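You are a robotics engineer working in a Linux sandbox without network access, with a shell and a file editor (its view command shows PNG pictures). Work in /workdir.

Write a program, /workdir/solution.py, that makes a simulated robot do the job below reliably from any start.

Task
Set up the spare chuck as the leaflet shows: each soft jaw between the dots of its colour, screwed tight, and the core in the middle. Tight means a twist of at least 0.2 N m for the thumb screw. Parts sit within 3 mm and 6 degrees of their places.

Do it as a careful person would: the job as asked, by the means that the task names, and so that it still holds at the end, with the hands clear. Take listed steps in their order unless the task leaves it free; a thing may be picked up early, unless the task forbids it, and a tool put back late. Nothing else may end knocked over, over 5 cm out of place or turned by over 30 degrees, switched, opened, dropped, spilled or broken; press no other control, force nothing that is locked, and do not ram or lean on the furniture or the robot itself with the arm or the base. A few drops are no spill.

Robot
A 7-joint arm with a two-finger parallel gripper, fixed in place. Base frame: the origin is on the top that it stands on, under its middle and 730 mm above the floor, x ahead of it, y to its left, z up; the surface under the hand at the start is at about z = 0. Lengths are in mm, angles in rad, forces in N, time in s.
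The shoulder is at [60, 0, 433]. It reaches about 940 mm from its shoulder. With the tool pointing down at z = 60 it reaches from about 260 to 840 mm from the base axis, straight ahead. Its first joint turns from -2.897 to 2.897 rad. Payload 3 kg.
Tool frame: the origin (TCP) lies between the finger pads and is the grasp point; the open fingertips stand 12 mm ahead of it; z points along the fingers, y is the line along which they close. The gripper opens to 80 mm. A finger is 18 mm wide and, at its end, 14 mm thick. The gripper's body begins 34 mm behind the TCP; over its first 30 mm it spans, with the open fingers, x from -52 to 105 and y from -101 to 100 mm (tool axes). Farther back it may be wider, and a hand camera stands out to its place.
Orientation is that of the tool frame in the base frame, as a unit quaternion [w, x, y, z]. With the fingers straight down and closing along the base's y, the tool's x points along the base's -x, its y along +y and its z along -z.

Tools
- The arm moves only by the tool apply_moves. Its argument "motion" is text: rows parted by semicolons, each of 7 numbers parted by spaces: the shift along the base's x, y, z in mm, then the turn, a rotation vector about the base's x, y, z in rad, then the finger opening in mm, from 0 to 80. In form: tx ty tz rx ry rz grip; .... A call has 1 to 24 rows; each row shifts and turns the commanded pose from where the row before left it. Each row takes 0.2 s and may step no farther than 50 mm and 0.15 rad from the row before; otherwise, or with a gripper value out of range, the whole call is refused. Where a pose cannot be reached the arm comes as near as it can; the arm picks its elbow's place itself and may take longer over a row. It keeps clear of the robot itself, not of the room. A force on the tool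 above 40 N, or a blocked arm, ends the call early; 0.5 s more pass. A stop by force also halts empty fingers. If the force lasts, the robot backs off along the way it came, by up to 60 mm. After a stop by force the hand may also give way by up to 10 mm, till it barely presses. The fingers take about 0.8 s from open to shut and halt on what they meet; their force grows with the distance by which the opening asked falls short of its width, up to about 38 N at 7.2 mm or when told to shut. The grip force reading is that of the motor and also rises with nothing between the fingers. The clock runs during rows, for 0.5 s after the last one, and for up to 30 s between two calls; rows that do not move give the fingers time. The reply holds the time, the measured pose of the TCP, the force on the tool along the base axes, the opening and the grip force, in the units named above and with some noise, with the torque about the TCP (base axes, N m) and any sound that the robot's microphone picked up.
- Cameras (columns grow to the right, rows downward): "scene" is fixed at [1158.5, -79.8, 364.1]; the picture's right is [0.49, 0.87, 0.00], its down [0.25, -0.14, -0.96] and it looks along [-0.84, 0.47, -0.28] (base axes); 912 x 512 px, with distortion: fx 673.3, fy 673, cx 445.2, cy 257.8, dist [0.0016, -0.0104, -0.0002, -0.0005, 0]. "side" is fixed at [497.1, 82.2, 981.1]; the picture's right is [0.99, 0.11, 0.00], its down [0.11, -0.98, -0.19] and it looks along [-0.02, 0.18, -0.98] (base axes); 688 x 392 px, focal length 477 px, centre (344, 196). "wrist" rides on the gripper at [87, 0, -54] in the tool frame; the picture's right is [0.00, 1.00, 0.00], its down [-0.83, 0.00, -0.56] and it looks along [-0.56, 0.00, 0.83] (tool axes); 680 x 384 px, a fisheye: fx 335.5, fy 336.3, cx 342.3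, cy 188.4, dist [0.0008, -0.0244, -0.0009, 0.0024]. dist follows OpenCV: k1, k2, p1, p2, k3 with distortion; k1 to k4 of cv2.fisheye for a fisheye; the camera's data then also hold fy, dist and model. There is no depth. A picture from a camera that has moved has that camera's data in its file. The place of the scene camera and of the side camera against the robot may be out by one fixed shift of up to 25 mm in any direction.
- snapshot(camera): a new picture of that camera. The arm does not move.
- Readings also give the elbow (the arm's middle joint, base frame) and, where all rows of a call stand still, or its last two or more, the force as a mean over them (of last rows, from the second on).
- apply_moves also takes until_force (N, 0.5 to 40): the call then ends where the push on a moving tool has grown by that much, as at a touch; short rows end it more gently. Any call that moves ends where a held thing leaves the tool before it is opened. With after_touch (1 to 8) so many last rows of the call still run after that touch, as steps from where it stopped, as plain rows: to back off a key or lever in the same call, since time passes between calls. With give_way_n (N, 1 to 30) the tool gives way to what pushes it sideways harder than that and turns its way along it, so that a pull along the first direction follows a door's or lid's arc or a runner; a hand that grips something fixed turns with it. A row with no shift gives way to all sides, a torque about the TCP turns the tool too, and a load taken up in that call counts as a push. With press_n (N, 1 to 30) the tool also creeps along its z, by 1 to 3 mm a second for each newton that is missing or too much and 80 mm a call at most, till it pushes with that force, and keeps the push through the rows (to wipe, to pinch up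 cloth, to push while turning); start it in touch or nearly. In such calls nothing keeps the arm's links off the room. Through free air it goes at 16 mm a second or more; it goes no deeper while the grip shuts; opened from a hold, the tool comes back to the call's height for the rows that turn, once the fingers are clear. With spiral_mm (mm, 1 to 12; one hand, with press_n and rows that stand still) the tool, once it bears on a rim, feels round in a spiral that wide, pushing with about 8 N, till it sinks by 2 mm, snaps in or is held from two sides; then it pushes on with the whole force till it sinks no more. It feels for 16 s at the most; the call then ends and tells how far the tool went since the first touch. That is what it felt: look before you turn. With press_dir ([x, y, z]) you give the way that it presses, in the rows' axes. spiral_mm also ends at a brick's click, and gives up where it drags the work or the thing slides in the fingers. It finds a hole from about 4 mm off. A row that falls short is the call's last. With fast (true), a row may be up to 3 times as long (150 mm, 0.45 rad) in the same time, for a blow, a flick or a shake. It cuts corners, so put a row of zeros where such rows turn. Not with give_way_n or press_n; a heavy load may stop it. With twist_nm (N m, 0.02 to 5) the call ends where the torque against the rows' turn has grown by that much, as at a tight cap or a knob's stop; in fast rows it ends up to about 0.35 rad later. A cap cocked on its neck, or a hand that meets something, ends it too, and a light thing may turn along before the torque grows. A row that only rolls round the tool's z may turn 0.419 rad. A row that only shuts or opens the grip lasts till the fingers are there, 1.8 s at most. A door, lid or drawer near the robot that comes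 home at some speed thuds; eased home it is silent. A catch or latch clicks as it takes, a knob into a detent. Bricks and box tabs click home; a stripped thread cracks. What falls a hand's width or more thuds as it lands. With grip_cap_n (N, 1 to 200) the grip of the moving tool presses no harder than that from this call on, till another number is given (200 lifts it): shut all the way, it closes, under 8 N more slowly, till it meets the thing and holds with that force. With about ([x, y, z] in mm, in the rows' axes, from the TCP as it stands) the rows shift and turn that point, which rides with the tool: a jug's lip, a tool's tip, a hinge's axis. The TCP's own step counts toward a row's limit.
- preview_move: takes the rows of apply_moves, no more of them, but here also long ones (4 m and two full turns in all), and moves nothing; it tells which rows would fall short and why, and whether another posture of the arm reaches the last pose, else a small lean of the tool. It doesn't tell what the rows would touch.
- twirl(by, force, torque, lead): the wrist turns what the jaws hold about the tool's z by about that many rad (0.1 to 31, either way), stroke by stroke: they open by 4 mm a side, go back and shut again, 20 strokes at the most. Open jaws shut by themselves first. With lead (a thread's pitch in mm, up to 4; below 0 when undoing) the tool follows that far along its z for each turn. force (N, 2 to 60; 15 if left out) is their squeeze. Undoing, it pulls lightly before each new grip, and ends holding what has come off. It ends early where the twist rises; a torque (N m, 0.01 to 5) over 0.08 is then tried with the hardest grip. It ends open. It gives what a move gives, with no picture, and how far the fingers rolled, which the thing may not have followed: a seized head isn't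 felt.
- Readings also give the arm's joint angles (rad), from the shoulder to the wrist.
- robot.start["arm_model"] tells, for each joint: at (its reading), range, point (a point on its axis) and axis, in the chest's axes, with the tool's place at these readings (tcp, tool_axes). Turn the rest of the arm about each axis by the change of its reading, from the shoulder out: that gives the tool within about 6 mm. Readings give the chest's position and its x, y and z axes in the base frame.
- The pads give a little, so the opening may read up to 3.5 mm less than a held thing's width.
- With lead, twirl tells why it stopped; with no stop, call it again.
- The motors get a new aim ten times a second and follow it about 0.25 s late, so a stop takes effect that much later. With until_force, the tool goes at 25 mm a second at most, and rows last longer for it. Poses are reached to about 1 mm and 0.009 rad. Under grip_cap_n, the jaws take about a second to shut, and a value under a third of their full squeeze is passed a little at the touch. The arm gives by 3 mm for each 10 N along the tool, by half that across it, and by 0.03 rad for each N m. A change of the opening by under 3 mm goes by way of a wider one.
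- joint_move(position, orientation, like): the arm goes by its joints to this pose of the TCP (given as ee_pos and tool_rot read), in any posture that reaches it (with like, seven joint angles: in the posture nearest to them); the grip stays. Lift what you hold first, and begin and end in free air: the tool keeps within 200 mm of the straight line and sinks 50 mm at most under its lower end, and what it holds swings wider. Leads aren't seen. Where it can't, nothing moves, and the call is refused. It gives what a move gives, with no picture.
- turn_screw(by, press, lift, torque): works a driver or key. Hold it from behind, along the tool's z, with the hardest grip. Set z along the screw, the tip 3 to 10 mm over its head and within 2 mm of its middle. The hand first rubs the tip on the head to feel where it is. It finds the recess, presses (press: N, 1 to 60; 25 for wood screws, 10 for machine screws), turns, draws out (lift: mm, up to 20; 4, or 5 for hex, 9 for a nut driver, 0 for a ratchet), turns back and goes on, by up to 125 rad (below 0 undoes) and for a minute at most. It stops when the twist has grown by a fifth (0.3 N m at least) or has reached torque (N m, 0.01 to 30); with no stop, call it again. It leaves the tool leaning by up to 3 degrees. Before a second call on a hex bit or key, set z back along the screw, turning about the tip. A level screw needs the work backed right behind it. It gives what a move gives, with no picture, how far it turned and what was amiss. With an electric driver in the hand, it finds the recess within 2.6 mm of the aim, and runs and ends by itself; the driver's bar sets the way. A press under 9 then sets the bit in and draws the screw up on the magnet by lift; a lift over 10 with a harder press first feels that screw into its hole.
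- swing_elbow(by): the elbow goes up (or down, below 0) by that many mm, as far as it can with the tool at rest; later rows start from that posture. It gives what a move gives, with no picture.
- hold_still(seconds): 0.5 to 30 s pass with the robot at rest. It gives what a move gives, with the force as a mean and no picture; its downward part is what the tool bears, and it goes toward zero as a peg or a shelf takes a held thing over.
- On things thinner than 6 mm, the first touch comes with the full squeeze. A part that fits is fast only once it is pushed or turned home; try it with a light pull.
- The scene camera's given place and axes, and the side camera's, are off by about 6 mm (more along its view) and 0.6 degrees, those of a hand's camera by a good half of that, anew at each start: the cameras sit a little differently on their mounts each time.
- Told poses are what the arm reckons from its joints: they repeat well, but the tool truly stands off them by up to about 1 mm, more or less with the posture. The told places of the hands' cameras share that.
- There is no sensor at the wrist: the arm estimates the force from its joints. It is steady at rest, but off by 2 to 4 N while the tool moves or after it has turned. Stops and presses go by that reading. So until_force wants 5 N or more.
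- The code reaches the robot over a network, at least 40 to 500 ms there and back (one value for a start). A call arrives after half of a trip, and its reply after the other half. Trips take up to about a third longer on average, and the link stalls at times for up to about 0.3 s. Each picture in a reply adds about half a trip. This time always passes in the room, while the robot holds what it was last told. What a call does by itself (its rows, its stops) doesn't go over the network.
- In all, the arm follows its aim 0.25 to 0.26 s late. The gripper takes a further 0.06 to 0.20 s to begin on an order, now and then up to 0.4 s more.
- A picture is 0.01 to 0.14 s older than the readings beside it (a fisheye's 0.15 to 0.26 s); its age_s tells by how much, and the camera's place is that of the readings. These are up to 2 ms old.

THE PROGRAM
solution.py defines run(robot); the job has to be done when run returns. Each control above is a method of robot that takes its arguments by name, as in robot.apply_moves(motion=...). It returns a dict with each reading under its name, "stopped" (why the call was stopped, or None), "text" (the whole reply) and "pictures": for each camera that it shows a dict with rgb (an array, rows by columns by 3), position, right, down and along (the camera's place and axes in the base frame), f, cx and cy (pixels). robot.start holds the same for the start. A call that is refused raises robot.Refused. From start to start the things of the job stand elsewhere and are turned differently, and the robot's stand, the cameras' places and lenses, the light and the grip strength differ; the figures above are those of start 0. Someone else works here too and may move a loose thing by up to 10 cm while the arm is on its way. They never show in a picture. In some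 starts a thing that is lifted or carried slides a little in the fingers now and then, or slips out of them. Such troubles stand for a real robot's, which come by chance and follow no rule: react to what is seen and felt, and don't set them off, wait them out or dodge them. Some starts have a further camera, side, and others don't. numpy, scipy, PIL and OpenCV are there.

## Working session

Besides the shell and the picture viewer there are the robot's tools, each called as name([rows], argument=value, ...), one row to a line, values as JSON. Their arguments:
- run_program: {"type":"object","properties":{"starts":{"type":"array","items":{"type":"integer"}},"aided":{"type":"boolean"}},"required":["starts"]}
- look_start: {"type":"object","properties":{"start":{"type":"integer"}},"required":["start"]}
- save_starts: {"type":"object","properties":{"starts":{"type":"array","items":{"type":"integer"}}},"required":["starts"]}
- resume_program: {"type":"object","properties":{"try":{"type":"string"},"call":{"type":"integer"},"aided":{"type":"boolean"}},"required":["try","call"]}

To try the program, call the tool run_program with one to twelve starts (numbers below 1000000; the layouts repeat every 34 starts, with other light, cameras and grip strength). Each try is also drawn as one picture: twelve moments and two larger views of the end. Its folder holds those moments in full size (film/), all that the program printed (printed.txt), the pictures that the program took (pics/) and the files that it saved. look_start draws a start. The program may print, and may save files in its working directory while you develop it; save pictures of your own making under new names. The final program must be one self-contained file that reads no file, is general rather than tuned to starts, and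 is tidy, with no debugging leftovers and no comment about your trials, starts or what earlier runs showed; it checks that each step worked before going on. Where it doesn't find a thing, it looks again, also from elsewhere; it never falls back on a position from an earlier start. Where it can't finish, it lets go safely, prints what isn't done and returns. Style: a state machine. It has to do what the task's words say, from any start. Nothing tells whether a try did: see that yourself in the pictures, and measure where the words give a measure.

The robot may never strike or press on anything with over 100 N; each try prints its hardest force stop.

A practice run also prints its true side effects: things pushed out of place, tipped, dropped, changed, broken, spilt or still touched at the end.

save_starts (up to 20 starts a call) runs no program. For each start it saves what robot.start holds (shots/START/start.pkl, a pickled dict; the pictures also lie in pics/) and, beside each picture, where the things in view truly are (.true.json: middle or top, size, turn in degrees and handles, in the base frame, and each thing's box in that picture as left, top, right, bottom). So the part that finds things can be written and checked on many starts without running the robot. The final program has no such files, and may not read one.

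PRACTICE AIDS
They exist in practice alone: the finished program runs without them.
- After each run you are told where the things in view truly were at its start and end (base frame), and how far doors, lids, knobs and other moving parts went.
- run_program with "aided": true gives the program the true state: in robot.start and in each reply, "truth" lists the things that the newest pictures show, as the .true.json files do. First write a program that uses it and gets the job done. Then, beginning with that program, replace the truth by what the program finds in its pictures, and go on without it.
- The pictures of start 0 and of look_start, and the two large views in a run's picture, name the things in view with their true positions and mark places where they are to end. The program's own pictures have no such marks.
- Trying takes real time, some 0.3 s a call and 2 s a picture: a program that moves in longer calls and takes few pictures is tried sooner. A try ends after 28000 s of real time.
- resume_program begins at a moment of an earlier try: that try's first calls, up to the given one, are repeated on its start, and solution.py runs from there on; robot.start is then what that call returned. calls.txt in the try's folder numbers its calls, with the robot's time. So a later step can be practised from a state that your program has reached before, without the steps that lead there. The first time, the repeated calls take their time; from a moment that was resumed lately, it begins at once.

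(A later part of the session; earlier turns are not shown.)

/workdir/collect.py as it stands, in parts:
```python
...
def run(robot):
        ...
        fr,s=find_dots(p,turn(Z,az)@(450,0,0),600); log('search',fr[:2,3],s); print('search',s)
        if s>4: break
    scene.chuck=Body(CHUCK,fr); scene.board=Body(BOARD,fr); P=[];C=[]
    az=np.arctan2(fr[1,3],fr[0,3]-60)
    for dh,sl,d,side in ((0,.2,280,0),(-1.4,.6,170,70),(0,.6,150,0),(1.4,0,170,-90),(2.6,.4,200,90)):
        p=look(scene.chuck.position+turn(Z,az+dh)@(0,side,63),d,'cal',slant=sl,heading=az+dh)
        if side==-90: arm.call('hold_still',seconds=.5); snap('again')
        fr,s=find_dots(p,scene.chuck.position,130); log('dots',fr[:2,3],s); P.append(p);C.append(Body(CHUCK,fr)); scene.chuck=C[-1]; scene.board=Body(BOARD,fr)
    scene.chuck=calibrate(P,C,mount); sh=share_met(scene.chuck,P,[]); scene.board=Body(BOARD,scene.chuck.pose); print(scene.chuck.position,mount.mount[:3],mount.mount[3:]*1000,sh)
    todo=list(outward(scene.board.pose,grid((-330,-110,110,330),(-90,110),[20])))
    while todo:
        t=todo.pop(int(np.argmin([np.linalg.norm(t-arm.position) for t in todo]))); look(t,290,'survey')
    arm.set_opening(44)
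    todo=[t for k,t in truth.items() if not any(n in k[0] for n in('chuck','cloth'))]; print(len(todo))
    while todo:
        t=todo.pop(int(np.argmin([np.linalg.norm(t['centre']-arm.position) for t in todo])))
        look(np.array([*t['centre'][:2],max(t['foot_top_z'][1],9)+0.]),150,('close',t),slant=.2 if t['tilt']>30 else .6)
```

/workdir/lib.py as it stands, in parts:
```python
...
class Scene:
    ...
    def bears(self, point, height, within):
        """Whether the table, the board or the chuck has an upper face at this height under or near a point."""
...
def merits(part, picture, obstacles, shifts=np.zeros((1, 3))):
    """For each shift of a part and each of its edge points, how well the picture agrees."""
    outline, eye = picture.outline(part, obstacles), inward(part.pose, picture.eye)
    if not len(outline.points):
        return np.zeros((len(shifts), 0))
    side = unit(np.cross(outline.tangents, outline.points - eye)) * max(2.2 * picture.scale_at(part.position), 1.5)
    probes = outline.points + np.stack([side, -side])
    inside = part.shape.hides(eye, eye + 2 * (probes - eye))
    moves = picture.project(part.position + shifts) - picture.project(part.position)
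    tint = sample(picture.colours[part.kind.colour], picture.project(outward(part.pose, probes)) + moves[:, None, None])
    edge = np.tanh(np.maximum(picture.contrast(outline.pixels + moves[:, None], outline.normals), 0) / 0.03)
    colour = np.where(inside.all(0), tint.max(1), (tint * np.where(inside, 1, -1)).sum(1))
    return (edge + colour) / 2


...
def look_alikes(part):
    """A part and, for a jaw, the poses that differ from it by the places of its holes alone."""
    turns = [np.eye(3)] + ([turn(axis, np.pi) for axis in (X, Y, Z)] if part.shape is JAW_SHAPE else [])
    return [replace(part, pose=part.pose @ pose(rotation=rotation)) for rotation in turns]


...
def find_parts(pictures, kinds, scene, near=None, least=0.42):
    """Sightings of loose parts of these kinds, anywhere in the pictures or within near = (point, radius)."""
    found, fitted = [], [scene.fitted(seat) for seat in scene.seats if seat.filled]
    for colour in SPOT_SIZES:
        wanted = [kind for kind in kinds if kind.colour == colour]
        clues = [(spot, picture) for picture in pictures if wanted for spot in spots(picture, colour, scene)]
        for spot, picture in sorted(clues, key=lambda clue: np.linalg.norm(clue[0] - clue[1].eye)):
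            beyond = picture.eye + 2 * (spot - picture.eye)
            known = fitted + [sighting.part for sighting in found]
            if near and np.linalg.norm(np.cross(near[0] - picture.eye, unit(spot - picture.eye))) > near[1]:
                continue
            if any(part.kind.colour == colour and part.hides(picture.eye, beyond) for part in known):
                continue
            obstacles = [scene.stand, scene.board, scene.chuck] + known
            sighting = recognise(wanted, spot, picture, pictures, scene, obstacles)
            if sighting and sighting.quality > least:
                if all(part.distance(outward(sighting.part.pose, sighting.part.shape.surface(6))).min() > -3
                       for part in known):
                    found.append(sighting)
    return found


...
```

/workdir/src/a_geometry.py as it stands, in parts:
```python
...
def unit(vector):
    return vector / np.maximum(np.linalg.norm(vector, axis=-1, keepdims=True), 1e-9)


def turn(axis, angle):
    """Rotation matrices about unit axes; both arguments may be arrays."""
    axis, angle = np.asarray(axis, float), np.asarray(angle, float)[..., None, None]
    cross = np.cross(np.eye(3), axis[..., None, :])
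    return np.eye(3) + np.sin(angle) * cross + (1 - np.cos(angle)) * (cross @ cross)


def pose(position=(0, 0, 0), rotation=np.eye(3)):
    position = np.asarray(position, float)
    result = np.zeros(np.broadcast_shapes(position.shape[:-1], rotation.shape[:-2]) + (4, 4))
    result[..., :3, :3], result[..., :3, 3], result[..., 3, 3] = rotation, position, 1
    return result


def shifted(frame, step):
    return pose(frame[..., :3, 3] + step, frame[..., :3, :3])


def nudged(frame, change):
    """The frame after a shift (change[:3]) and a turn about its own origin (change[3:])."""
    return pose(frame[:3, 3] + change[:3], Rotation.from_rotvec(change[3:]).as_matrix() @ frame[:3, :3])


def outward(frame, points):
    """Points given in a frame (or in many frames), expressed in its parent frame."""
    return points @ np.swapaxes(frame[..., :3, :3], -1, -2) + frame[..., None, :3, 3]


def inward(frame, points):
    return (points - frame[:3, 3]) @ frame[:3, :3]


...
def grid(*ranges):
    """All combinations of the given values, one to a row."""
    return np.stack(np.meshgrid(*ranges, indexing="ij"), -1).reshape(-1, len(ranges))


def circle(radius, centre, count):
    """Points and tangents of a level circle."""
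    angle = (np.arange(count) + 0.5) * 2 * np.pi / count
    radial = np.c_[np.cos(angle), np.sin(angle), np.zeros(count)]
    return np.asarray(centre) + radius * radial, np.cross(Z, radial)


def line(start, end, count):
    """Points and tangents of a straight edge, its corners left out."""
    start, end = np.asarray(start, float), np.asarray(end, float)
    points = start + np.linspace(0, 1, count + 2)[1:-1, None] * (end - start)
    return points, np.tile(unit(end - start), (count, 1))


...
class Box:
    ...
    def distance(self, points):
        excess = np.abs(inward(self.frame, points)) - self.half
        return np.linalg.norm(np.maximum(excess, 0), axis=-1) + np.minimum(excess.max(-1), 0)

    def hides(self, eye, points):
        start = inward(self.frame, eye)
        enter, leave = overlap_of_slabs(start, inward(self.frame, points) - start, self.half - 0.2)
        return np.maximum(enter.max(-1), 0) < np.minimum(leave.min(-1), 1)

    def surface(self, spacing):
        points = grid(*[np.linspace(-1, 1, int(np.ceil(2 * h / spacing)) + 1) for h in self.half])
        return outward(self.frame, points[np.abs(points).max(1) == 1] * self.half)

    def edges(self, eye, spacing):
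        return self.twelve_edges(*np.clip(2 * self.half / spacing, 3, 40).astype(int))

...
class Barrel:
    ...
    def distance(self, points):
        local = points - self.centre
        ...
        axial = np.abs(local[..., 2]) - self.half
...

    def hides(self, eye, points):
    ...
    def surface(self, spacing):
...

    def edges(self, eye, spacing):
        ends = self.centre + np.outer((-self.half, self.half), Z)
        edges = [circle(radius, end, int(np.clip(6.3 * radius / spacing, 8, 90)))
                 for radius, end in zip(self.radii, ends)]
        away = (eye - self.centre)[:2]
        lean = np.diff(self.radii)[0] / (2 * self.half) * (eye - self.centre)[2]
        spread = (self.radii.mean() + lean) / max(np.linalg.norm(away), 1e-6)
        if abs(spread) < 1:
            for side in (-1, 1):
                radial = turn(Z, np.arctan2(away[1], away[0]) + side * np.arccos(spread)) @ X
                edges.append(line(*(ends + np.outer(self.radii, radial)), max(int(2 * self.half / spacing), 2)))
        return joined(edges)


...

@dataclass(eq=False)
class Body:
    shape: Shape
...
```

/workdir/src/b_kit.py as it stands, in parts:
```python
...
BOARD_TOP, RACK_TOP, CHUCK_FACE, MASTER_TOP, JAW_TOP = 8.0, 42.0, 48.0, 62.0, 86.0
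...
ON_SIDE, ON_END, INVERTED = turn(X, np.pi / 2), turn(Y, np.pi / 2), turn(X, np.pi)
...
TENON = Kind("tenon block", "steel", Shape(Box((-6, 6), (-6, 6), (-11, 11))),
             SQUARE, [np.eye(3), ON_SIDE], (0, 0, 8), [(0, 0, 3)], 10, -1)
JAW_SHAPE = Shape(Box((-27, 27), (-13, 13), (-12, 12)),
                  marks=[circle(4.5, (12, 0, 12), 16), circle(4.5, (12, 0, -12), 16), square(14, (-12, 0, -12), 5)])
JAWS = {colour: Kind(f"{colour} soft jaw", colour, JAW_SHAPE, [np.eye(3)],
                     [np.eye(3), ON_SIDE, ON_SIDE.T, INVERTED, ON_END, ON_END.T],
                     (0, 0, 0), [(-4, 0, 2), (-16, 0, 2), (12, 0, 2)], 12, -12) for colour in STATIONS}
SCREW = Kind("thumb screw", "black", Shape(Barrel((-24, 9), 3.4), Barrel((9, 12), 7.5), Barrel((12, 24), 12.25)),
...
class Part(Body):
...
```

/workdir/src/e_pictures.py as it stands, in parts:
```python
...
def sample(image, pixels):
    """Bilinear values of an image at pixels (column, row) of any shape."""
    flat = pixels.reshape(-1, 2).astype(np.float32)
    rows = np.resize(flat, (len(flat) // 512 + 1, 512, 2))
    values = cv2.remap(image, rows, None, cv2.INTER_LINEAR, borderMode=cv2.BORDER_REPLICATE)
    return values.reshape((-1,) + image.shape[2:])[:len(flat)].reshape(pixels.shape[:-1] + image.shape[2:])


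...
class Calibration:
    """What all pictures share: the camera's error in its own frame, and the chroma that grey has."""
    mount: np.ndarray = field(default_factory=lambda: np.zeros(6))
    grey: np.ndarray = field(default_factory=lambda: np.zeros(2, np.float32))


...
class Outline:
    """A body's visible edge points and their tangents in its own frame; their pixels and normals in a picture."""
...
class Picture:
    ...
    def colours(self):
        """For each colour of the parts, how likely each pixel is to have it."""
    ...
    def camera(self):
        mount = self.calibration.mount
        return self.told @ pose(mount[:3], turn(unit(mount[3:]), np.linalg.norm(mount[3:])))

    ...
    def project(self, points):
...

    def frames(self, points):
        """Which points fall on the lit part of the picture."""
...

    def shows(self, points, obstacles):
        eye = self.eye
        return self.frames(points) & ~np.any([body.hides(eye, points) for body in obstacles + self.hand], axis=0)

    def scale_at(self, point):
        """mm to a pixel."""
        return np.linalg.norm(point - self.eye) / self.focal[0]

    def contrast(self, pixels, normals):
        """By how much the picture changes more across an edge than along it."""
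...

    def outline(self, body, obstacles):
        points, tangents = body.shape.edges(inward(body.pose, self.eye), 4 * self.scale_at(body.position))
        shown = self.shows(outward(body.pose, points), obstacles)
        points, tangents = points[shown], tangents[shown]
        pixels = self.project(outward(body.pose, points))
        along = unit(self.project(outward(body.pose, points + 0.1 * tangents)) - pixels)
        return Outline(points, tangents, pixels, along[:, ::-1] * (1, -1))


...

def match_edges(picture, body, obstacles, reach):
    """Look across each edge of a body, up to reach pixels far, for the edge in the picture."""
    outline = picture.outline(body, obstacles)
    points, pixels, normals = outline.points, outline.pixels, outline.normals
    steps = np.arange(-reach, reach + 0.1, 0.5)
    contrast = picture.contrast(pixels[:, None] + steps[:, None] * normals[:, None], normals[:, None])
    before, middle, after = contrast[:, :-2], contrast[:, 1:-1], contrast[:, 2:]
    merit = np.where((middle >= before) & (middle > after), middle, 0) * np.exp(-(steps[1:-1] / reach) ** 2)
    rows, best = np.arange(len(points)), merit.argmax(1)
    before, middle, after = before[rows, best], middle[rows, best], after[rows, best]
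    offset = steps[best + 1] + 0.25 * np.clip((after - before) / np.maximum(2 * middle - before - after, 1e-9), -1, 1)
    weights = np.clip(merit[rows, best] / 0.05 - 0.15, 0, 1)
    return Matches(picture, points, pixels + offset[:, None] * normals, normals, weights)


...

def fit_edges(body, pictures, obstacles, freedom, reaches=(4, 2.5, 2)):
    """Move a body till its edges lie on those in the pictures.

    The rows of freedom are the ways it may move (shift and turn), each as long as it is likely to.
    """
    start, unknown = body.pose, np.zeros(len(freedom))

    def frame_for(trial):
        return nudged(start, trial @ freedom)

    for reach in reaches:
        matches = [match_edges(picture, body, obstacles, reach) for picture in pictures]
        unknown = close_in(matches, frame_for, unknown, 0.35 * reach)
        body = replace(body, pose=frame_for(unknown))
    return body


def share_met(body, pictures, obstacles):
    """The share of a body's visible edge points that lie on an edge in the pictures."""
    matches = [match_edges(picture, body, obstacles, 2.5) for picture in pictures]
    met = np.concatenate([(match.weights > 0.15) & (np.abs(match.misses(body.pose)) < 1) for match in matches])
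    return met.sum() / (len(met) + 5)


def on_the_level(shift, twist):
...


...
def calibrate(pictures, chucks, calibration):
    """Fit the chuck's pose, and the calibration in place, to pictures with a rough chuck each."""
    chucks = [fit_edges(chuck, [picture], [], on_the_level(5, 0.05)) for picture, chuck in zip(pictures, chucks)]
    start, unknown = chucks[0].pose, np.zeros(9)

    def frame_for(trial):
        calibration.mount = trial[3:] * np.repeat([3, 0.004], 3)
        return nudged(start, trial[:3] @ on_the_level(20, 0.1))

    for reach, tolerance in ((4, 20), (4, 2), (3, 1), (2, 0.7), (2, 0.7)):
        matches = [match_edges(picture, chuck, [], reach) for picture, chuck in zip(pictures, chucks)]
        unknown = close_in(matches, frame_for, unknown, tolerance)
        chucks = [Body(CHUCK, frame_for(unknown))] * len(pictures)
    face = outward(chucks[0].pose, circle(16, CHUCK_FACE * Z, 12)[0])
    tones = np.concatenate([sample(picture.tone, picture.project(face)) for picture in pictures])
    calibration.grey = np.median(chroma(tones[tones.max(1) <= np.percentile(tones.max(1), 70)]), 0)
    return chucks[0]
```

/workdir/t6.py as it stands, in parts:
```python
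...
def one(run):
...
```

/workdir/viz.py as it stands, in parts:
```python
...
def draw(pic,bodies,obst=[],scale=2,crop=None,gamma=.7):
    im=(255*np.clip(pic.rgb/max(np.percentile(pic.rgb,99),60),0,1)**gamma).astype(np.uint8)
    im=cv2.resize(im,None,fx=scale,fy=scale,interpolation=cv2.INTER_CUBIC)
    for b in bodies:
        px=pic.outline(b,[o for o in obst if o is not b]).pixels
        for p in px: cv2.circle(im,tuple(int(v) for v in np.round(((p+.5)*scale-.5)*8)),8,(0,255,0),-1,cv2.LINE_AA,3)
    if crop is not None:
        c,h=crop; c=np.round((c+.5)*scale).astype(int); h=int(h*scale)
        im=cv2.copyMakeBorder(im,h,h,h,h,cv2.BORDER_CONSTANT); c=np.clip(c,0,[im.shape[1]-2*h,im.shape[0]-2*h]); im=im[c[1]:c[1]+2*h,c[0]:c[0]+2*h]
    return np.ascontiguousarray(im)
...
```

```bash
cd /workdir && python3 - <<'E'
s=open('src/e_pictures.py').read()
s=s.replace("mount: np.ndarray = field(default_factory=lambda: np.zeros(6))","mount: np.ndarray = field(default_factory=pose)")
s=s.replace("""mount = self.calibration.mount
        return self.told @ pose(mount[:3], turn(unit(mount[3:]), np.linalg.norm(mount[3:])))""","return self.told @ self.calibration.mount")
s=s.replace("calibration.mount = trial[3:] * np.repeat([3, 0.004], 3)","calibration.mount = nudged(pose(), trial[3:] * np.repeat([3, 0.004], 3))")
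a=s.index("    def shows(self"); b=s.index("    def scale_at")
s=s[:a]+s[b:]
a=s.index("    def outline(self"); b=s.index("@dataclass\nclass Matches")
s=s[:a]+'''
class View:
    """A picture, with the bodies that may stand between the camera and the things round a point."""

    def __init__(self, picture, obstacles=(), point=None):
        self.picture, self.blockers = picture, picture.hand + list(obstacles)
        if point is not None:
            cloud = point + grid(*[np.linspace(-32, 32, 7)] * 2, (-20, 20))
            self.blockers = [body for body in self.blockers if body.hides(picture.eye, cloud).any()]

    def shows(self, points):
        shown = self.picture.frames(points)
        for body in self.blockers:
            shown = shown & ~body.hides(self.picture.eye, points)
        return shown

    def outline(self, body):
        picture = self.picture
        points, tangents = body.shape.edges(inward(body.pose, picture.eye), 4 * picture.scale_at(body.position))
        shown = self.shows(outward(body.pose, points))
        points, tangents = points[shown], tangents[shown]
        pixels, ahead = picture.project(outward(body.pose, np.stack([points, points + 0.1 * tangents])))
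        return Outline(points, tangents, pixels, unit(ahead - pixels)[:, ::-1] * (1, -1))


'''+s[b:]
s=s.replace("def match_edges(picture, body, obstacles, reach):","def match_edges(view, body, reach):").replace("    outline = picture.outline(body, obstacles)\n","    picture, outline = view.picture, view.outline(body)\n")
s=s.replace("def fit_edges(body, pictures, obstacles, freedom","def fit_edges(body, views, freedom").replace("[match_edges(picture, body, obstacles, reach) for picture in pictures]","[match_edges(view, body, reach) for view in views]")
s=s.replace("def share_met(body, pictures, obstacles):","def share_met(body, views):").replace("[match_edges(picture, body, obstacles, 2.5) for picture in pictures]","[match_edges(view, body, 2.5) for view in views]")
s=s.replace("    chucks = [fit_edges(chuck, [picture], [], on_the_level(5, 0.05)) for picture, chuck in zip(pictures, chucks)]","    views = [View(picture) for picture in pictures]\n    chucks = [fit_edges(chuck, [view], on_the_level(5, 0.05)) for view, chuck in zip(views, chucks)]")
s=s.replace("[match_edges(picture, chuck, [], reach) for picture, chuck in zip(pictures, chucks)]","[match_edges(view, chuck, reach) for view, chuck in zip(views, chucks)]")
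s=s.replace("""    rows = np.resize(flat, (len(flat) // 512 + 1, 512, 2))
""","""    rows = np.resize(flat, (len(flat) // 256 + 1, 256, 2))
""")
open('src/e_pictures.py','w').write(s)
s=open('src/a_geometry.py').read()
s=s.replace('''def circle(radius, centre, count):
    """Points and tangents of a level circle."""
    angle = (np.arange(count) + 0.5) * 2 * np.pi / count
    radial = np.c_[np.cos(angle), np.sin(angle), np.zeros(count)]
    return np.asarray(centre) + radius * radial, np.cross(Z, radial)
''','''def circle(radius, centre, count):
    """Points and tangents of a level circle."""
    angle = (np.arange(count)[:, None] + 0.5) * 2 * np.pi / count
    cos, sin = np.cos(angle), np.sin(angle)
    return centre + radius * (cos * X + sin * Y), cos * Y - sin * X
''')
s=s.replace("""    points = start + np.linspace(0, 1, count + 2)[1:-1, None] * (end - start)
    return points, np.tile(unit(end - start), (count, 1))""","""    share = np.arange(1, count + 1)[:, None] / (count + 1)
    return start + share * (end - start), np.ones_like(share) * unit(end - start)""")
s=s.replace("""            for side in (-1, 1):
                radial = turn(Z, np.arctan2(away[1], away[0]) + side * np.arccos(spread)) @ X
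""","""            for angle in np.arctan2(away[1], away[0]) + np.arccos(spread) * np.array([-1, 1]):
                radial = np.cos(angle) * X + np.sin(angle) * Y
""")
open('src/a_geometry.py','w').write(s)
s=open('viz.py').read().replace("px=pic.outline(b,[o for o in obst if o is not b]).pixels","px=View(pic,[o for o in obst if o is not b]).outline(b).pixels");open('viz.py','w').write(s)
s=open('collect.py').read().replace("share_met(scene.chuck,P,[])","share_met(scene.chuck,[View(p) for p in P])").replace("mount.mount[:3],mount.mount[3:]*1000","mount.mount[:3,3]");open('collect.py','w').write(s)
E
cat > src/f_parts.py <<'E'
# ---------------------------------------------------------------------------------------------
# Finding the parts
# ---------------------------------------------------------------------------------------------

SPOT_SIZES = {"copper": 16, "red": 13, "blue": 13, "yellow": 11, "black": 10, "steel": 6}    # large parts first
WORK_AREA = Box((-480, 480), (-260, 230), (-50, 200))     # in the board's frame
FARTHEST_SIGHT = 450
LOW_FLOORS, CHUCK_FLOORS = (0, BOARD_TOP), (CHUCK_FACE, MASTER_TOP, JAW_TOP)


@dataclass
class Sighting:
    part: Part
    quality: float      # how well the pictures agree with the part's edges and colour, up to 1
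    support: float      # the same summed along the edges; it decides between rivals


def merits(part, view, shifts=np.zeros((1, 3))):
    """For each shift of a part and each of its edge points, how well the picture agrees."""
    picture, outline = view.picture, view.outline(part)
    if not len(outline.points):
        return np.zeros((len(shifts), 0))
    eye = inward(part.pose, picture.eye)
    side = unit(np.cross(outline.tangents, outline.points - eye)) * max(2.2 * picture.scale_at(part.position), 1.5)
    probes = outline.points + np.stack([side, -side])
    inside = part.shape.hides(eye, eye + 2 * (probes - eye))
    moves = picture.project(part.position + shifts) - picture.project(part.position)
    tint = sample(picture.colours[part.kind.colour], picture.project(outward(part.pose, probes)) + moves[:, None, None])
    edge = np.tanh(np.maximum(picture.contrast(outline.pixels + moves[:, None], outline.normals), 0) / 0.03)
    colour = np.where(inside.all(0), tint.max(1), (tint * np.where(inside, 1, -1)).sum(1))
    return (edge + colour) / 2


def appraise(part, views):
    points = [merits(part, view)[0] for view in views]
    lengths = [4 * view.picture.scale_at(part.position) for view in views]
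    support = np.mean([(merit - 0.4).sum() * length for merit, length in zip(points, lengths)])
    points = np.concatenate(points)
    return Sighting(part, points.sum() / (len(points) + 3), support)


def spots(picture, colour, scene):
    """Points on the lines of sight to part-sized spots of a colour."""
    size, steps = SPOT_SIZES[colour], np.arange(-380, 380, 2.0)
    plane = (grid(steps, steps, [30]) + picture.eye * (1, 1, 0)).reshape(len(steps), len(steps), 3)
    likely = sample(picture.colours[colour], picture.project(plane)) * picture.frames(plane)
    likely = cv2.GaussianBlur(likely, (0, 0), size / 4)
    if colour in ("black", "steel"):
        ring = np.round(circle(size * 1.1, (0, 0, 0), 8)[0][:, :2]).astype(int)
        likely = likely - np.mean([np.roll(likely, step, (0, 1)) for step in ring], 0)
    points = plane[(likely > 0.3) & (likely == cv2.dilate(likely, np.ones((size + 1, size + 1))))]
    keep = WORK_AREA.distance(inward(scene.board.pose, points)) < 0
    keep &= np.linalg.norm(points - picture.eye, axis=1) < FARTHEST_SIGHT
    return points[keep & View(picture, [scene.stand, scene.leaflet]).shows(points)]


def resting_parts(kind, eye, spot, floors, scene):
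    """For each way of resting and each floor, the part at all its yaws on the line of sight to a spot."""
    for rest in kind.rests:
        lowest = (kind.shape.surface(4) @ rest[2]).min()
        middle = rest @ kind.showy
        upright = abs(rest[2, 2]) > 0.99
        count = 1 if upright and kind.is_round else 24 if kind.is_round else 6 if upright and kind is TENON else 12
        turns = turn(Z, np.arange(count) * np.pi / 12)
        for floor in floors:
            seen = eye + (spot - eye) * (floor - lowest + middle[2] - eye[2]) / (spot[2] - eye[2])
            if scene.bears(seen, floor, 14):
                yield floor, seen, [Part(kind.shape, pose(seen - yaw @ middle, yaw @ rest), kind) for yaw in turns]


def has_colour(view, point, colour):
    """The most that a picture shows of a colour round a point."""
    return sample(view.picture.colours[colour], view.picture.project(circle(3, point, 6)[0])).max()


def recognise(kinds, spot, picture, pictures, floors, scene, obstacles):
    """The sighting that best explains a spot in one picture and agrees with the others, or None."""
    colour, first = kinds[0].colour, View(picture, obstacles, spot)
    views = [first] + [View(other, obstacles, spot) for other in pictures if other is not picture
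                       and other.frames(spot) and np.linalg.norm(spot - other.eye) < FARTHEST_SIGHT]
    offsets = np.arange(-6, 7) * max(1.5 * picture.scale_at(spot), SPOT_SIZES[colour] / 7)
    shifts, rough = grid(offsets, offsets, [0]), []
    for kind in kinds:
        for floor, seen, parts in resting_parts(kind, picture.eye, spot, floors, scene):
            if not first.shows(seen) or np.mean([has_colour(view, seen, colour) for view in views
                                                 if view.shows(seen)]) < 0.45:
                continue
            scores = np.array([(merits(part, first, shifts) - 0.25).sum(1) for part in parts])
            best, shift = np.unravel_index(scores.argmax(), scores.shape)
            rough.append((scores.max(), floor, replace(parts[best], pose=shifted(parts[best].pose, shifts[shift]))))
    rough.sort(key=lambda entry: -entry[0])
    sightings = []
    for score, floor, part in rough[:5]:
        if score > max(0.5 * rough[0][0], 2):
            part = fit_edges(part, views, on_the_level(4, 0.15), (5, 3, 2))
            if scene.bears(part.position, floor, 5):
                sightings += [appraise(twin, views) for twin in look_alikes(part)]
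    return max(sightings, key=lambda sighting: sighting.support, default=None)


def look_alikes(part):
    """A part and, for a jaw, the poses that differ from it by the places of its holes alone."""
    turns = [np.eye(3)] + ([turn(axis, np.pi) for axis in (X, Y, Z)] if part.shape is JAW_SHAPE else [])
    return [replace(part, pose=part.pose @ pose(rotation=rotation)) for rotation in turns]


def find_parts(pictures, kinds, scene, floors=LOW_FLOORS, near=None, least=0.42):
    """Sightings of loose parts of these kinds, anywhere in the pictures or within near = (point, radius)."""
    found, fitted = [], [scene.fitted(seat) for seat in scene.seats if seat.filled]
    for colour in SPOT_SIZES:
        wanted = [kind for kind in kinds if kind.colour == colour]
        clues = [(spot, picture) for picture in pictures if wanted for spot in spots(picture, colour, scene)]
        for spot, picture in sorted(clues, key=lambda clue: np.linalg.norm(clue[0] - clue[1].eye)):
            beyond = picture.eye + 2 * (spot - picture.eye)
            known = fitted + [sighting.part for sighting in found]
            if near and np.linalg.norm(np.cross(near[0] - picture.eye, unit(spot - picture.eye))) > near[1]:
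                continue
            if any(part.kind.colour == colour and part.hides(picture.eye, beyond) for part in known):
                continue
            obstacles = [scene.stand, scene.board, scene.chuck] + known
            sighting = recognise(wanted, spot, picture, pictures, floors, scene, obstacles)
            if sighting and sighting.quality > least:
                skin = outward(sighting.part.pose, sighting.part.shape.surface(6))
                if all(body.distance(skin).min() > -3 for body in known + [scene.chuck]):
                    found.append(sighting)
    return found


E
python3 - <<'E'
s=open('src/b_kit.py').read()
s=s.replace("[np.eye(3), ON_SIDE, ON_SIDE.T, INVERTED, ON_END, ON_END.T],\n                     (0, 0, 0),","[np.eye(3), ON_SIDE, ON_END],\n                     (0, 0, 0),")
open('src/b_kit.py','w').write(s)
E
./build.sh; cat > prof.py <<'E'
import t6,cProfile,pstats
cProfile.run("r=t6.one('runs/011_start9')",'/tmp/p'); print(r[1]); s=pstats.Stats('/tmp/p'); 
for k,v in sorted(s.stats.items(),key=lambda kv:-kv[1][3])[3:20]: print(k[2],v[0],round(v[2],2),round(v[3],2))
E
export OMP_NUM_THREADS=1 OPENBLAS_NUM_THREADS=1; timeout 100 python3 prof.py; timeout 300 python3 t6.py
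```

```text
9.935013771057129
find_parts 1 0.01 9.93
recognise 338 0.03 8.13
merits 3923 0.8 3.36
hides 60682 0.1 3.29
hides 51618 0.04 3.18
__init__ 1294 0.04 2.69
hides 71194 0.41 1.85
outline 5160 0.08 1.6
spots 48 0.05 1.57
<method 'reduce' of 'numpy.ufunc' objects> 364784 1.51 1.51
project 43583 0.8 1.5
fit_edges 122 0.0 1.21
hides 34452 0.57 1.08
frames 9941 0.19 0.94
shows 7522 0.02 0.9
inward 310079 0.8 0.8
overlap_of_slabs 105646 0.72 0.73
_start0 8.1s 8   red soft jaw d1 y0 q0.87 s178 t180 [-248.   58.   20.]; blue soft jaw d1 y1 q0.87 s148 t180 [-128.   77.   20.]; yellow soft jaw d1 y0 q0.87 s198 t180 [-300.   59.   20.]; tenon block d306 y-29 q0.52 s15 t0 [159.  92.  19.]; tenon block d291 y-34 q0.48 s8 t0 [159.  71.  19.]; tenon block d87 y-31 q0.44 s5 t90 [  46. -115.   14.]; tenon block d29 y-33 q0.38 s-1 t90 [ -51. -120.   14.]; tenon block d320 y-29 q0.64 s22 t0 [180.  92.  19.]; tenon block d52 y-29 q0.47 s9 t90 [   7. -115.   14.]; tenon block d1 y-8 q0.52 s16 t0 [ -36. -144.   11.]; tenon block d423 y-19 q0.47 s11 t0 [188. 214.  11.]; tenon block d225 y-1 q0.48 s13 t0 [-220.  214.   11.]; tenon block d358 y-35 q0.38 s-3 t90 [-14. 213.   6.]
_start1 9.1s 8   red soft jaw d2 y0 q0.90 s224 t180 [-235.   60.   20.]; blue soft jaw d2 y-1 q0.88 s207 t180 [-172.   43.   20.]; yellow soft jaw d2 y0 q0.88 s210 t180 [-301.   60.   20.]; thumb screw d10 y0 q0.36 s-5 t76 [227. -24.  17.]; tenon block d99 y25 q0.56 s12 t0 [179.  69.  19.]; tenon block d76 y8 q0.59 s19 t0 [166.  92.  19.]; tenon block d85 y-15 q0.39 s-0 t0 [164.  72.  19.]; tenon block d138 y23 q0.55 s23 t90 [ -46. -114.   14.]; tenon block d199 y22 q0.54 s13 t90 [  45. -115.   14.]; tenon block d91 y8 q0.42 s5 t90 [102. 215.   6.]; tenon block d205 y21 q0.39 s1 t90 [-114.  212.    6.]; tenon block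 d108 y10 q0.44 s8 t90 [155. 216.   6.]; tenon block d215 y41 q0.36 s-4 t90 [-158.  217.    6.]; tenon block d159 y-14 q0.52 s19 t90 [-244.  215.    6.]; tenon block d178 y24 q0.63 s32 t90 [  18. -114.   14.]; tenon block d170 y-6 q0.38 s-0 t90 [-223.  212.    6.]; tenon block d127 y7 q0.37 s-3 t90 [ 10. 216.   6.]; tenon block d95 y9 q0.39 s0 t90 [ 69. 215.   6.]; tenon block d91 y8 q0.42 s5 t90 [102. 215.   6.]; tenon block d449 y38 q0.51 s7 t90 [ 211. -310.    6.]
_start2 9.2s 7 MISS [('tenon block', array([-334.,   50.,   19.]), 0)] red soft jaw d1 y-0 q0.88 s214 t180 [-235.   57.   20.]; blue soft jaw d1 y-0 q0.88 s169 t180 [-156.   42.   20.]; yellow soft jaw d1 y-0 q0.88 s182 t180 [-300.   57.   20.]; tenon block d452 y43 q0.47 s7 t0 [159.  90.  19.]; tenon block d269 y-40 q0.53 s15 t90 [ -47. -118.   14.]; tenon block d449 y45 q0.44 s5 t0 [158.  69.  19.]; tenon block d358 y34 q0.54 s17 t0 [  49. -119.   19.]; tenon block d473 y-0 q0.47 s7 t0 [180.  87.  19.]; tenon block d469 y-31 q0.53 s12 t0 [179.  68.  19.]; tenon block d472 y-43 q0.56 s6 t0 [182. -48.  19.]; tenon block d271 y-41 q0.41 s4 t90 [-110.  212.    6.]; tenon block d285 y45 q0.47 s11 t90 [-88. 211.   6.]; tenon block d426 y-39 q0.37 s-2 t90 [ 88. 211.   6.]; tenon block d333 y-40 q0.67 s29 t0 [  23. -117.   19.]; tenon block d301 y-35 q0.41 s2 t90 [-66. 211.   6.]; tenon block d496 y-38 q0.40 s2 t90 [165. 213.   6.]; tenon block d317 y-35 q0.37 s-3 t90 [-45. 213.   6.]; tenon block d338 y-35 q0.40 s1 t90 [-18. 212.   6.]; tenon block d297 y-41 q0.60 s24 t90 [ -16. -117.   14.]; tenon block d536 y29 q0.40 s3 t90 [206. 217.   6.]; tenon block d198 y-5 q0.50 s16 t90 [-199.  212.    6.]; tenon block d454 y-37 q0.51 s5 t0 [164. -49.  19.]; tenon block d499 y-32 q0.58 s5 t0 [210. -47.  19.]
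_start4 7.6s 7 MISS [('tenon block', array([-397.,  -63.,   19.]), 0)] red soft jaw d11 y52 q0.30 s-25 t90 [-232.   47.   35.]; blue soft jaw d1 y0 q0.85 s178 t180 [-176.   45.   20.]; yellow soft jaw d1 y1 q0.84 s181 t90 [-371.   42.   21.]; tenon block d148 y35 q0.49 s8 t0 [162.  91.  19.]; tenon block d187 y-19 q0.44 s5 t0 [ -50. -117.   19.]; tenon block d152 y-42 q0.45 s5 t0 [160.  69.  19.]; tenon block d230 y-29 q0.50 s14 t90 [  46. -116.   14.]; tenon block d165 y37 q0.53 s9 t0 [180.  91.  19.]; tenon block d170 y-35 q0.50 s10 t0 [179.  68.  19.]; tenon block d207 y-25 q0.52 s16 t90 [   5. -116.   14.]; tenon block d200 y35 q0.43 s5 t90 [199. 214.   6.]; tenon block d186 y-41 q0.45 s9 t90 [-203.  217.    6.]
_start9 8.1s 9   red soft jaw d11 y75 q0.41 s1 t90 [-227.   50.   35.]; blue soft jaw d1 y-0 q0.89 s190 t180 [-151.   47.   20.]; yellow soft jaw d1 y-0 q0.88 s196 t180 [-393.   70.   20.]; thumb screw d423 y0 q0.37 s-6 t180 [-144.  243.   24.]; tenon block d333 y-34 q0.55 s15 t0 [160.  92.  19.]; tenon block d175 y-19 q0.48 s9 t90 [ -46. -116.   14.]; tenon block d338 y32 q0.40 s1 t0 [161.  71.  19.]; tenon block d258 y-28 q0.48 s11 t90 [  46. -115.   14.]; tenon block d354 y-27 q0.57 s18 t0 [181.  91.  19.]; tenon block d358 y-15 q0.48 s6 t0 [181.  71.  19.]; tenon block d194 y-24 q0.52 s14 t90 [ -24. -115.   14.]; tenon block d215 y-15 q0.48 s8 t90 [  -1. -117.   14.]; tenon block d377 y-25 q0.46 s9 t0 [205. 216.  11.]; tenon block d168 y-25 q0.38 s-3 t90 [-11. 215.   6.]; tenon block d70 y-30 q0.44 s7 t0 [-202.  215.   11.]; tenon block d377 y-25 q0.46 s9 t0 [205. 216.  11.]
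start11 7.3s 9   red soft jaw d12 y56 q0.35 s-10 t90 [-232.   46.   35.]; blue soft jaw d2 y-0 q0.87 s192 t180 [-178.   48.   20.]; yellow soft jaw d1 y180 q0.81 s164 t90 [-391.   59.   21.]; tenon block d291 y-14 q0.51 s11 t0 [159.  90.  19.]; tenon block d103 y-12 q0.54 s20 t90 [  45. -117.   14.]; tenon block d277 y-8 q0.45 s7 t0 [158.  69.  19.]; tenon block d306 y-7 q0.48 s6 t0 [178.  90.  19.]; tenon block d288 y9 q0.45 s7 t0 [174.  66.  19.]; tenon block d62 y-7 q0.54 s19 t90 [   4. -117.   14.]; tenon block d34 y-8 q0.51 s13 t90 [ -26. -117.   14.]; tenon block d411 y-9 q0.45 s6 t0 [203. 213.  11.]; tenon block d240 y43 q0.47 s12 t90 [-201.  215.    6.]; tenon block d21 y-12 q0.52 s11 t0 [ -41. -117.   19.]
start13 8.0s 8   red soft jaw d11 y27 q0.31 s-22 t90 [-231.   47.   35.]; blue soft jaw d0 y0 q0.83 s178 t180 [-170.   58.   20.]; yellow soft jaw d0 y1 q0.83 s184 t180 [-337.   40.   20.]; thumb screw d494 y0 q0.36 s-4 t180 [-237.  240.   24.]; tenon block d398 y1 q0.50 s12 t0 [159.  91.  19.]; tenon block d208 y-6 q0.49 s13 t90 [  47. -116.   14.]; tenon block d115 y8 q0.45 s6 t0 [ -49. -117.   19.]; tenon block d385 y-4 q0.44 s6 t0 [159.  69.  19.]; tenon block d168 y-2 q0.51 s14 t90 [   6. -116.   14.]; tenon block d468 y-8 q0.46 s14 t0 [135. 215.  11.]; tenon block d275 y11 q0.46 s11 t90 [-272.  219.    6.]; tenon block d288 y23 q0.39 s1 t90 [-237.  216.    6.]; tenon block d380 y-26 q0.37 s-3 t90 [-25. 216.   6.]; tenon block d398 y2 q0.47 s8 t0 [175.  67.  19.]
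start15 8.5s 6 MISS [('tenon block', array([-396.,  -68.,   19.]), 0), ('tenon block', array([-57., 150.,  19.]), 0)] red soft jaw d1 y2 q0.86 s203 t180 [-236.   72.   20.]; blue soft jaw d0 y-0 q0.83 s171 t180 [-170.   58.   20.]; yellow soft jaw d1 y-0 q0.85 s179 t180 [-395.   50.   20.]; thumb screw d552 y0 q0.38 s-3 t76 [-381.  -77.   17.]; thumb screw d14 y0 q0.37 s-2 t76 [234. -26.  17.]; tenon block d228 y-11 q0.45 s4 t0 [163.  93.  19.]; tenon block d230 y-0 q0.39 s-0 t0 [159.  73.  19.]; tenon block d199 y0 q0.48 s8 t90 [  45. -117.   14.]; tenon block d245 y-9 q0.46 s5 t0 [181.  93.  19.]; tenon block d249 y6 q0.37 s-2 t0 [179.  72.  19.]; tenon block d167 y0 q0.49 s9 t90 [  13. -116.   14.]; tenon block d77 y-7 q0.38 s-3 t90 [-68. 226.   6.]; tenon block d152 y0 q0.51 s12 t0 [  -3. -116.   19.]; tenon block d149 y6 q0.38 s0 t0 [-184.  227.   11.]; tenon block d99 y-6 q0.37 s-3 t90 [  7. 226.   6.]; tenon block d284 y1 q0.43 s6 t90 [217. 224.   6.]; tenon block d85 y-15 q0.38 s-1 t90 [-17. 225.   6.]; tenon block d238 y-3 q0.37 s-2 t90 [169. 224.   6.]
start19 6.6s 8   red soft jaw d0 y-0 q0.88 s166 t180 [-220.   56.   20.]; blue soft jaw d0 y1 q0.83 s149 t180 [-155.   49.   20.]; yellow soft jaw d0 y1 q0.93 s156 t90 [-377.   61.   21.]; thumb screw d22 y0 q0.37 s-2 t76 [254. -28.  17.]; tenon block d308 y35 q0.58 s4 t90 [306. -42.  14.]; tenon block d120 y16 q0.47 s8 t0 [160.  92.  19.]; tenon block d126 y10 q0.46 s5 t0 [159.  71.  19.]; tenon block d166 y31 q0.49 s12 t90 [  46. -116.   14.]; tenon block d73 y34 q0.59 s22 t90 [ -47. -116.   14.]; tenon block d139 y20 q0.53 s14 t0 [178.  92.  19.]; tenon block d138 y29 q0.43 s3 t0 [171.  70.  19.]; tenon block d184 y22 q0.42 s4 t90 [199. 216.   6.]; tenon block d155 y32 q0.50 s17 t90 [-198.  214.    6.]; tenon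 block d246 y24 q0.38 s1 t0 [238. -31.  19.]; tenon block d203 y31 q0.38 s-1 t90 [208. 237.   6.]
start20 7.0s 8   red soft jaw d0 y-0 q0.87 s190 t180 [-235.   58.   20.]; blue soft jaw d0 y0 q0.84 s119 t180 [-154.   60.   20.]; yellow soft jaw d0 y0 q0.91 s172 t90 [-311.   75.   21.]; tenon block d203 y-7 q0.46 s6 t0 [159.  91.  19.]; tenon block d200 y0 q0.51 s17 t90 [  46. -116.   14.]; tenon block d105 y0 q0.37 s-3 t90 [ -50. -121.   14.]; tenon block d212 y15 q0.38 s-2 t0 [160.  69.  19.]; tenon block d222 y2 q0.55 s9 t0 [180.  90.  19.]; tenon block d180 y0 q0.57 s18 t90 [  26. -116.   14.]; tenon block d123 y-1 q0.38 s-0 t90 [ 89. 213.   6.]; tenon block d160 y-16 q0.36 s-3 t90 [-181.  213.    6.]; tenon block d197 y3 q0.36 s-2 t90 [166. 213.   6.]; tenon block d160 y0 q0.55 s18 t90 [   5. -116.   14.]; tenon block d182 y9 q0.41 s4 t0 [-204.  214.   11.]; tenon block d236 y0 q0.42 s4 t0 [205. 213.  11.]; tenon block d289 y-6 q0.44 s4 t0 [160. -49.  19.]
start22 7.5s 8   red soft jaw d1 y0 q0.84 s112 t180 [-235.   59.   20.]; blue soft jaw d1 y-0 q0.82 s144 t180 [-147.   48.   20.]; yellow soft jaw d0 y1 q0.85 s156 t180 [-289.   45.   20.]; tenon block d281 y-29 q0.56 s16 t0 [160.  91.  19.]; tenon block d171 y-33 q0.51 s12 t90 [  47. -116.   14.]; tenon block d272 y-34 q0.41 s3 t0 [159.  70.  19.]; tenon block d300 y-29 q0.59 s19 t0 [180.  91.  19.]; tenon block d109 y-29 q0.57 s21 t90 [ -37. -115.   14.]; tenon block d292 y-4 q0.51 s8 t0 [179.  70.  19.]; tenon block d302 y30 q0.39 s1 t90 [ 92. 215.   6.]; tenon block d107 y32 q0.39 s1 t90 [-110.  215.    6.]; tenon block d348 y-27 q0.38 s2 t90 [156. 214.   6.]; tenon block d46 y35 q0.37 s-1 t0 [-205.  215.   11.]; tenon block d145 y-28 q0.46 s7 t90 [  15. -116.   14.]; tenon block d190 y31 q0.39 s-0 t90 [-22. 213.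   6.]; tenon block d379 y-24 q0.45 s9 t90 [198. 213.   6.]; tenon block d107 y32 q0.47 s8 t90 [-109.  214.    6.]
start26 8.1s 7   red soft jaw d1 y0 q0.89 s186 t90 [-228.   69.   21.]; blue soft jaw d1 y-0 q0.86 s188 t180 [-170.   58.   20.]; yellow soft jaw d1 y-0 q0.87 s150 t180 [-299.   58.   20.]; tenon block d32 y-1 q0.45 s7 t0 [ -49. -116.   19.]; tenon block d207 y39 q0.47 s6 t0 [159.  90.  19.]; tenon block d58 y38 q0.50 s13 t90 [  46. -116.   14.]; tenon block d186 y-33 q0.46 s5 t0 [159.  68.  19.]; tenon block d213 y44 q0.51 s7 t0 [180.  91.  19.]; tenon block d2 y12 q0.58 s17 t0 [-285. -150.   11.]; tenon block d79 y3 q0.55 s16 t90 [   5. -116.   14.]; tenon block d44 y3 q0.59 s16 t90 [ -33. -116.   14.]; tenon block d335 y-42 q0.42 s5 t90 [199. 213.   6.]
start29 7.9s 7 MISS [('tenon block', array([-113.,  177.,   19.]), 0)] red soft jaw d11 y73 q0.38 s-7 t90 [-228.   49.   35.]; blue soft jaw d1 y-1 q0.85 s183 t180 [-141.   48.   20.]; yellow soft jaw d2 y0 q0.85 s194 t180 [-387.   67.   20.]; thumb screw d12 y0 q0.28 s-13 t76 [297. -15.  17.]; tenon block d269 y-36 q0.36 s-3 t90 [ -52. -113.   14.]; tenon block d285 y14 q0.54 s16 t0 [158.  91.  19.]; tenon block d333 y16 q0.51 s15 t90 [  46. -116.   14.]; tenon block d304 y18 q0.55 s10 t0 [178.  91.  19.]; tenon block d315 y30 q0.39 s0 t0 [183.  70.  19.]; tenon block d323 y19 q0.51 s14 t90 [  23. -116.   14.]; tenon block d295 y-21 q0.49 s11 t90 [ -26. -116.   14.]; tenon block d104 y30 q0.37 s-4 t90 [-16. 214.   6.]; tenon block d317 y15 q0.42 s3 t0 [202. 214.  11.]; tenon block d56 y21 q0.45 s10 t0 [-206.  214.   11.]; tenon block d313 y39 q0.43 s4 t0 [  -4. -116.   19.]; tenon block d317 y-1 q0.44 s5 t0 [202. 214.  11.]
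start33 6.8s 8   red soft jaw d1 y180 q0.90 s195 t90 [-234.   58.   21.]; blue soft jaw d1 y-0 q0.86 s171 t180 [-169.   58.   20.]; yellow soft jaw d1 y-179 q0.92 s210 t90 [-320.   43.   21.]; tenon block d292 y-39 q0.47 s6 t0 [161.  90.  19.]; tenon block d239 y-33 q0.50 s14 t90 [  47. -117.   14.]; tenon block d291 y-16 q0.47 s4 t0 [162.  68.  19.]; tenon block d184 y-35 q0.37 s-4 t90 [ -50. -121.   14.]; tenon block d313 y-31 q0.52 s9 t0 [182.  89.  19.]; tenon block d293 y-30 q0.36 s-0 t90 [112. 213.   6.]; tenon block d219 y-31 q0.55 s21 t90 [  20. -117.   14.]; tenon block d374 y-28 q0.42 s4 t0 [206. 213.  11.]; tenon block d72 y13 q0.43 s6 t0 [-204.  214.   11.]Traceback (most recent call last):
  File "/workdir/t6.py", line 26, in <module>
    print(n,len(v),'d',v[:,0].mean().round(2),v[:,0].max().round(1),'yaw',v[:,1].std().round(1),'q',np.sort(v[:,2])[:4],np.median(v[:,2]).round(2),'false',len(f),np.sort(f)[::-1][:4])
                       ~^^^^^
IndexError: too many indices for array: array is 1-dimensional, but 2 were indexed
```

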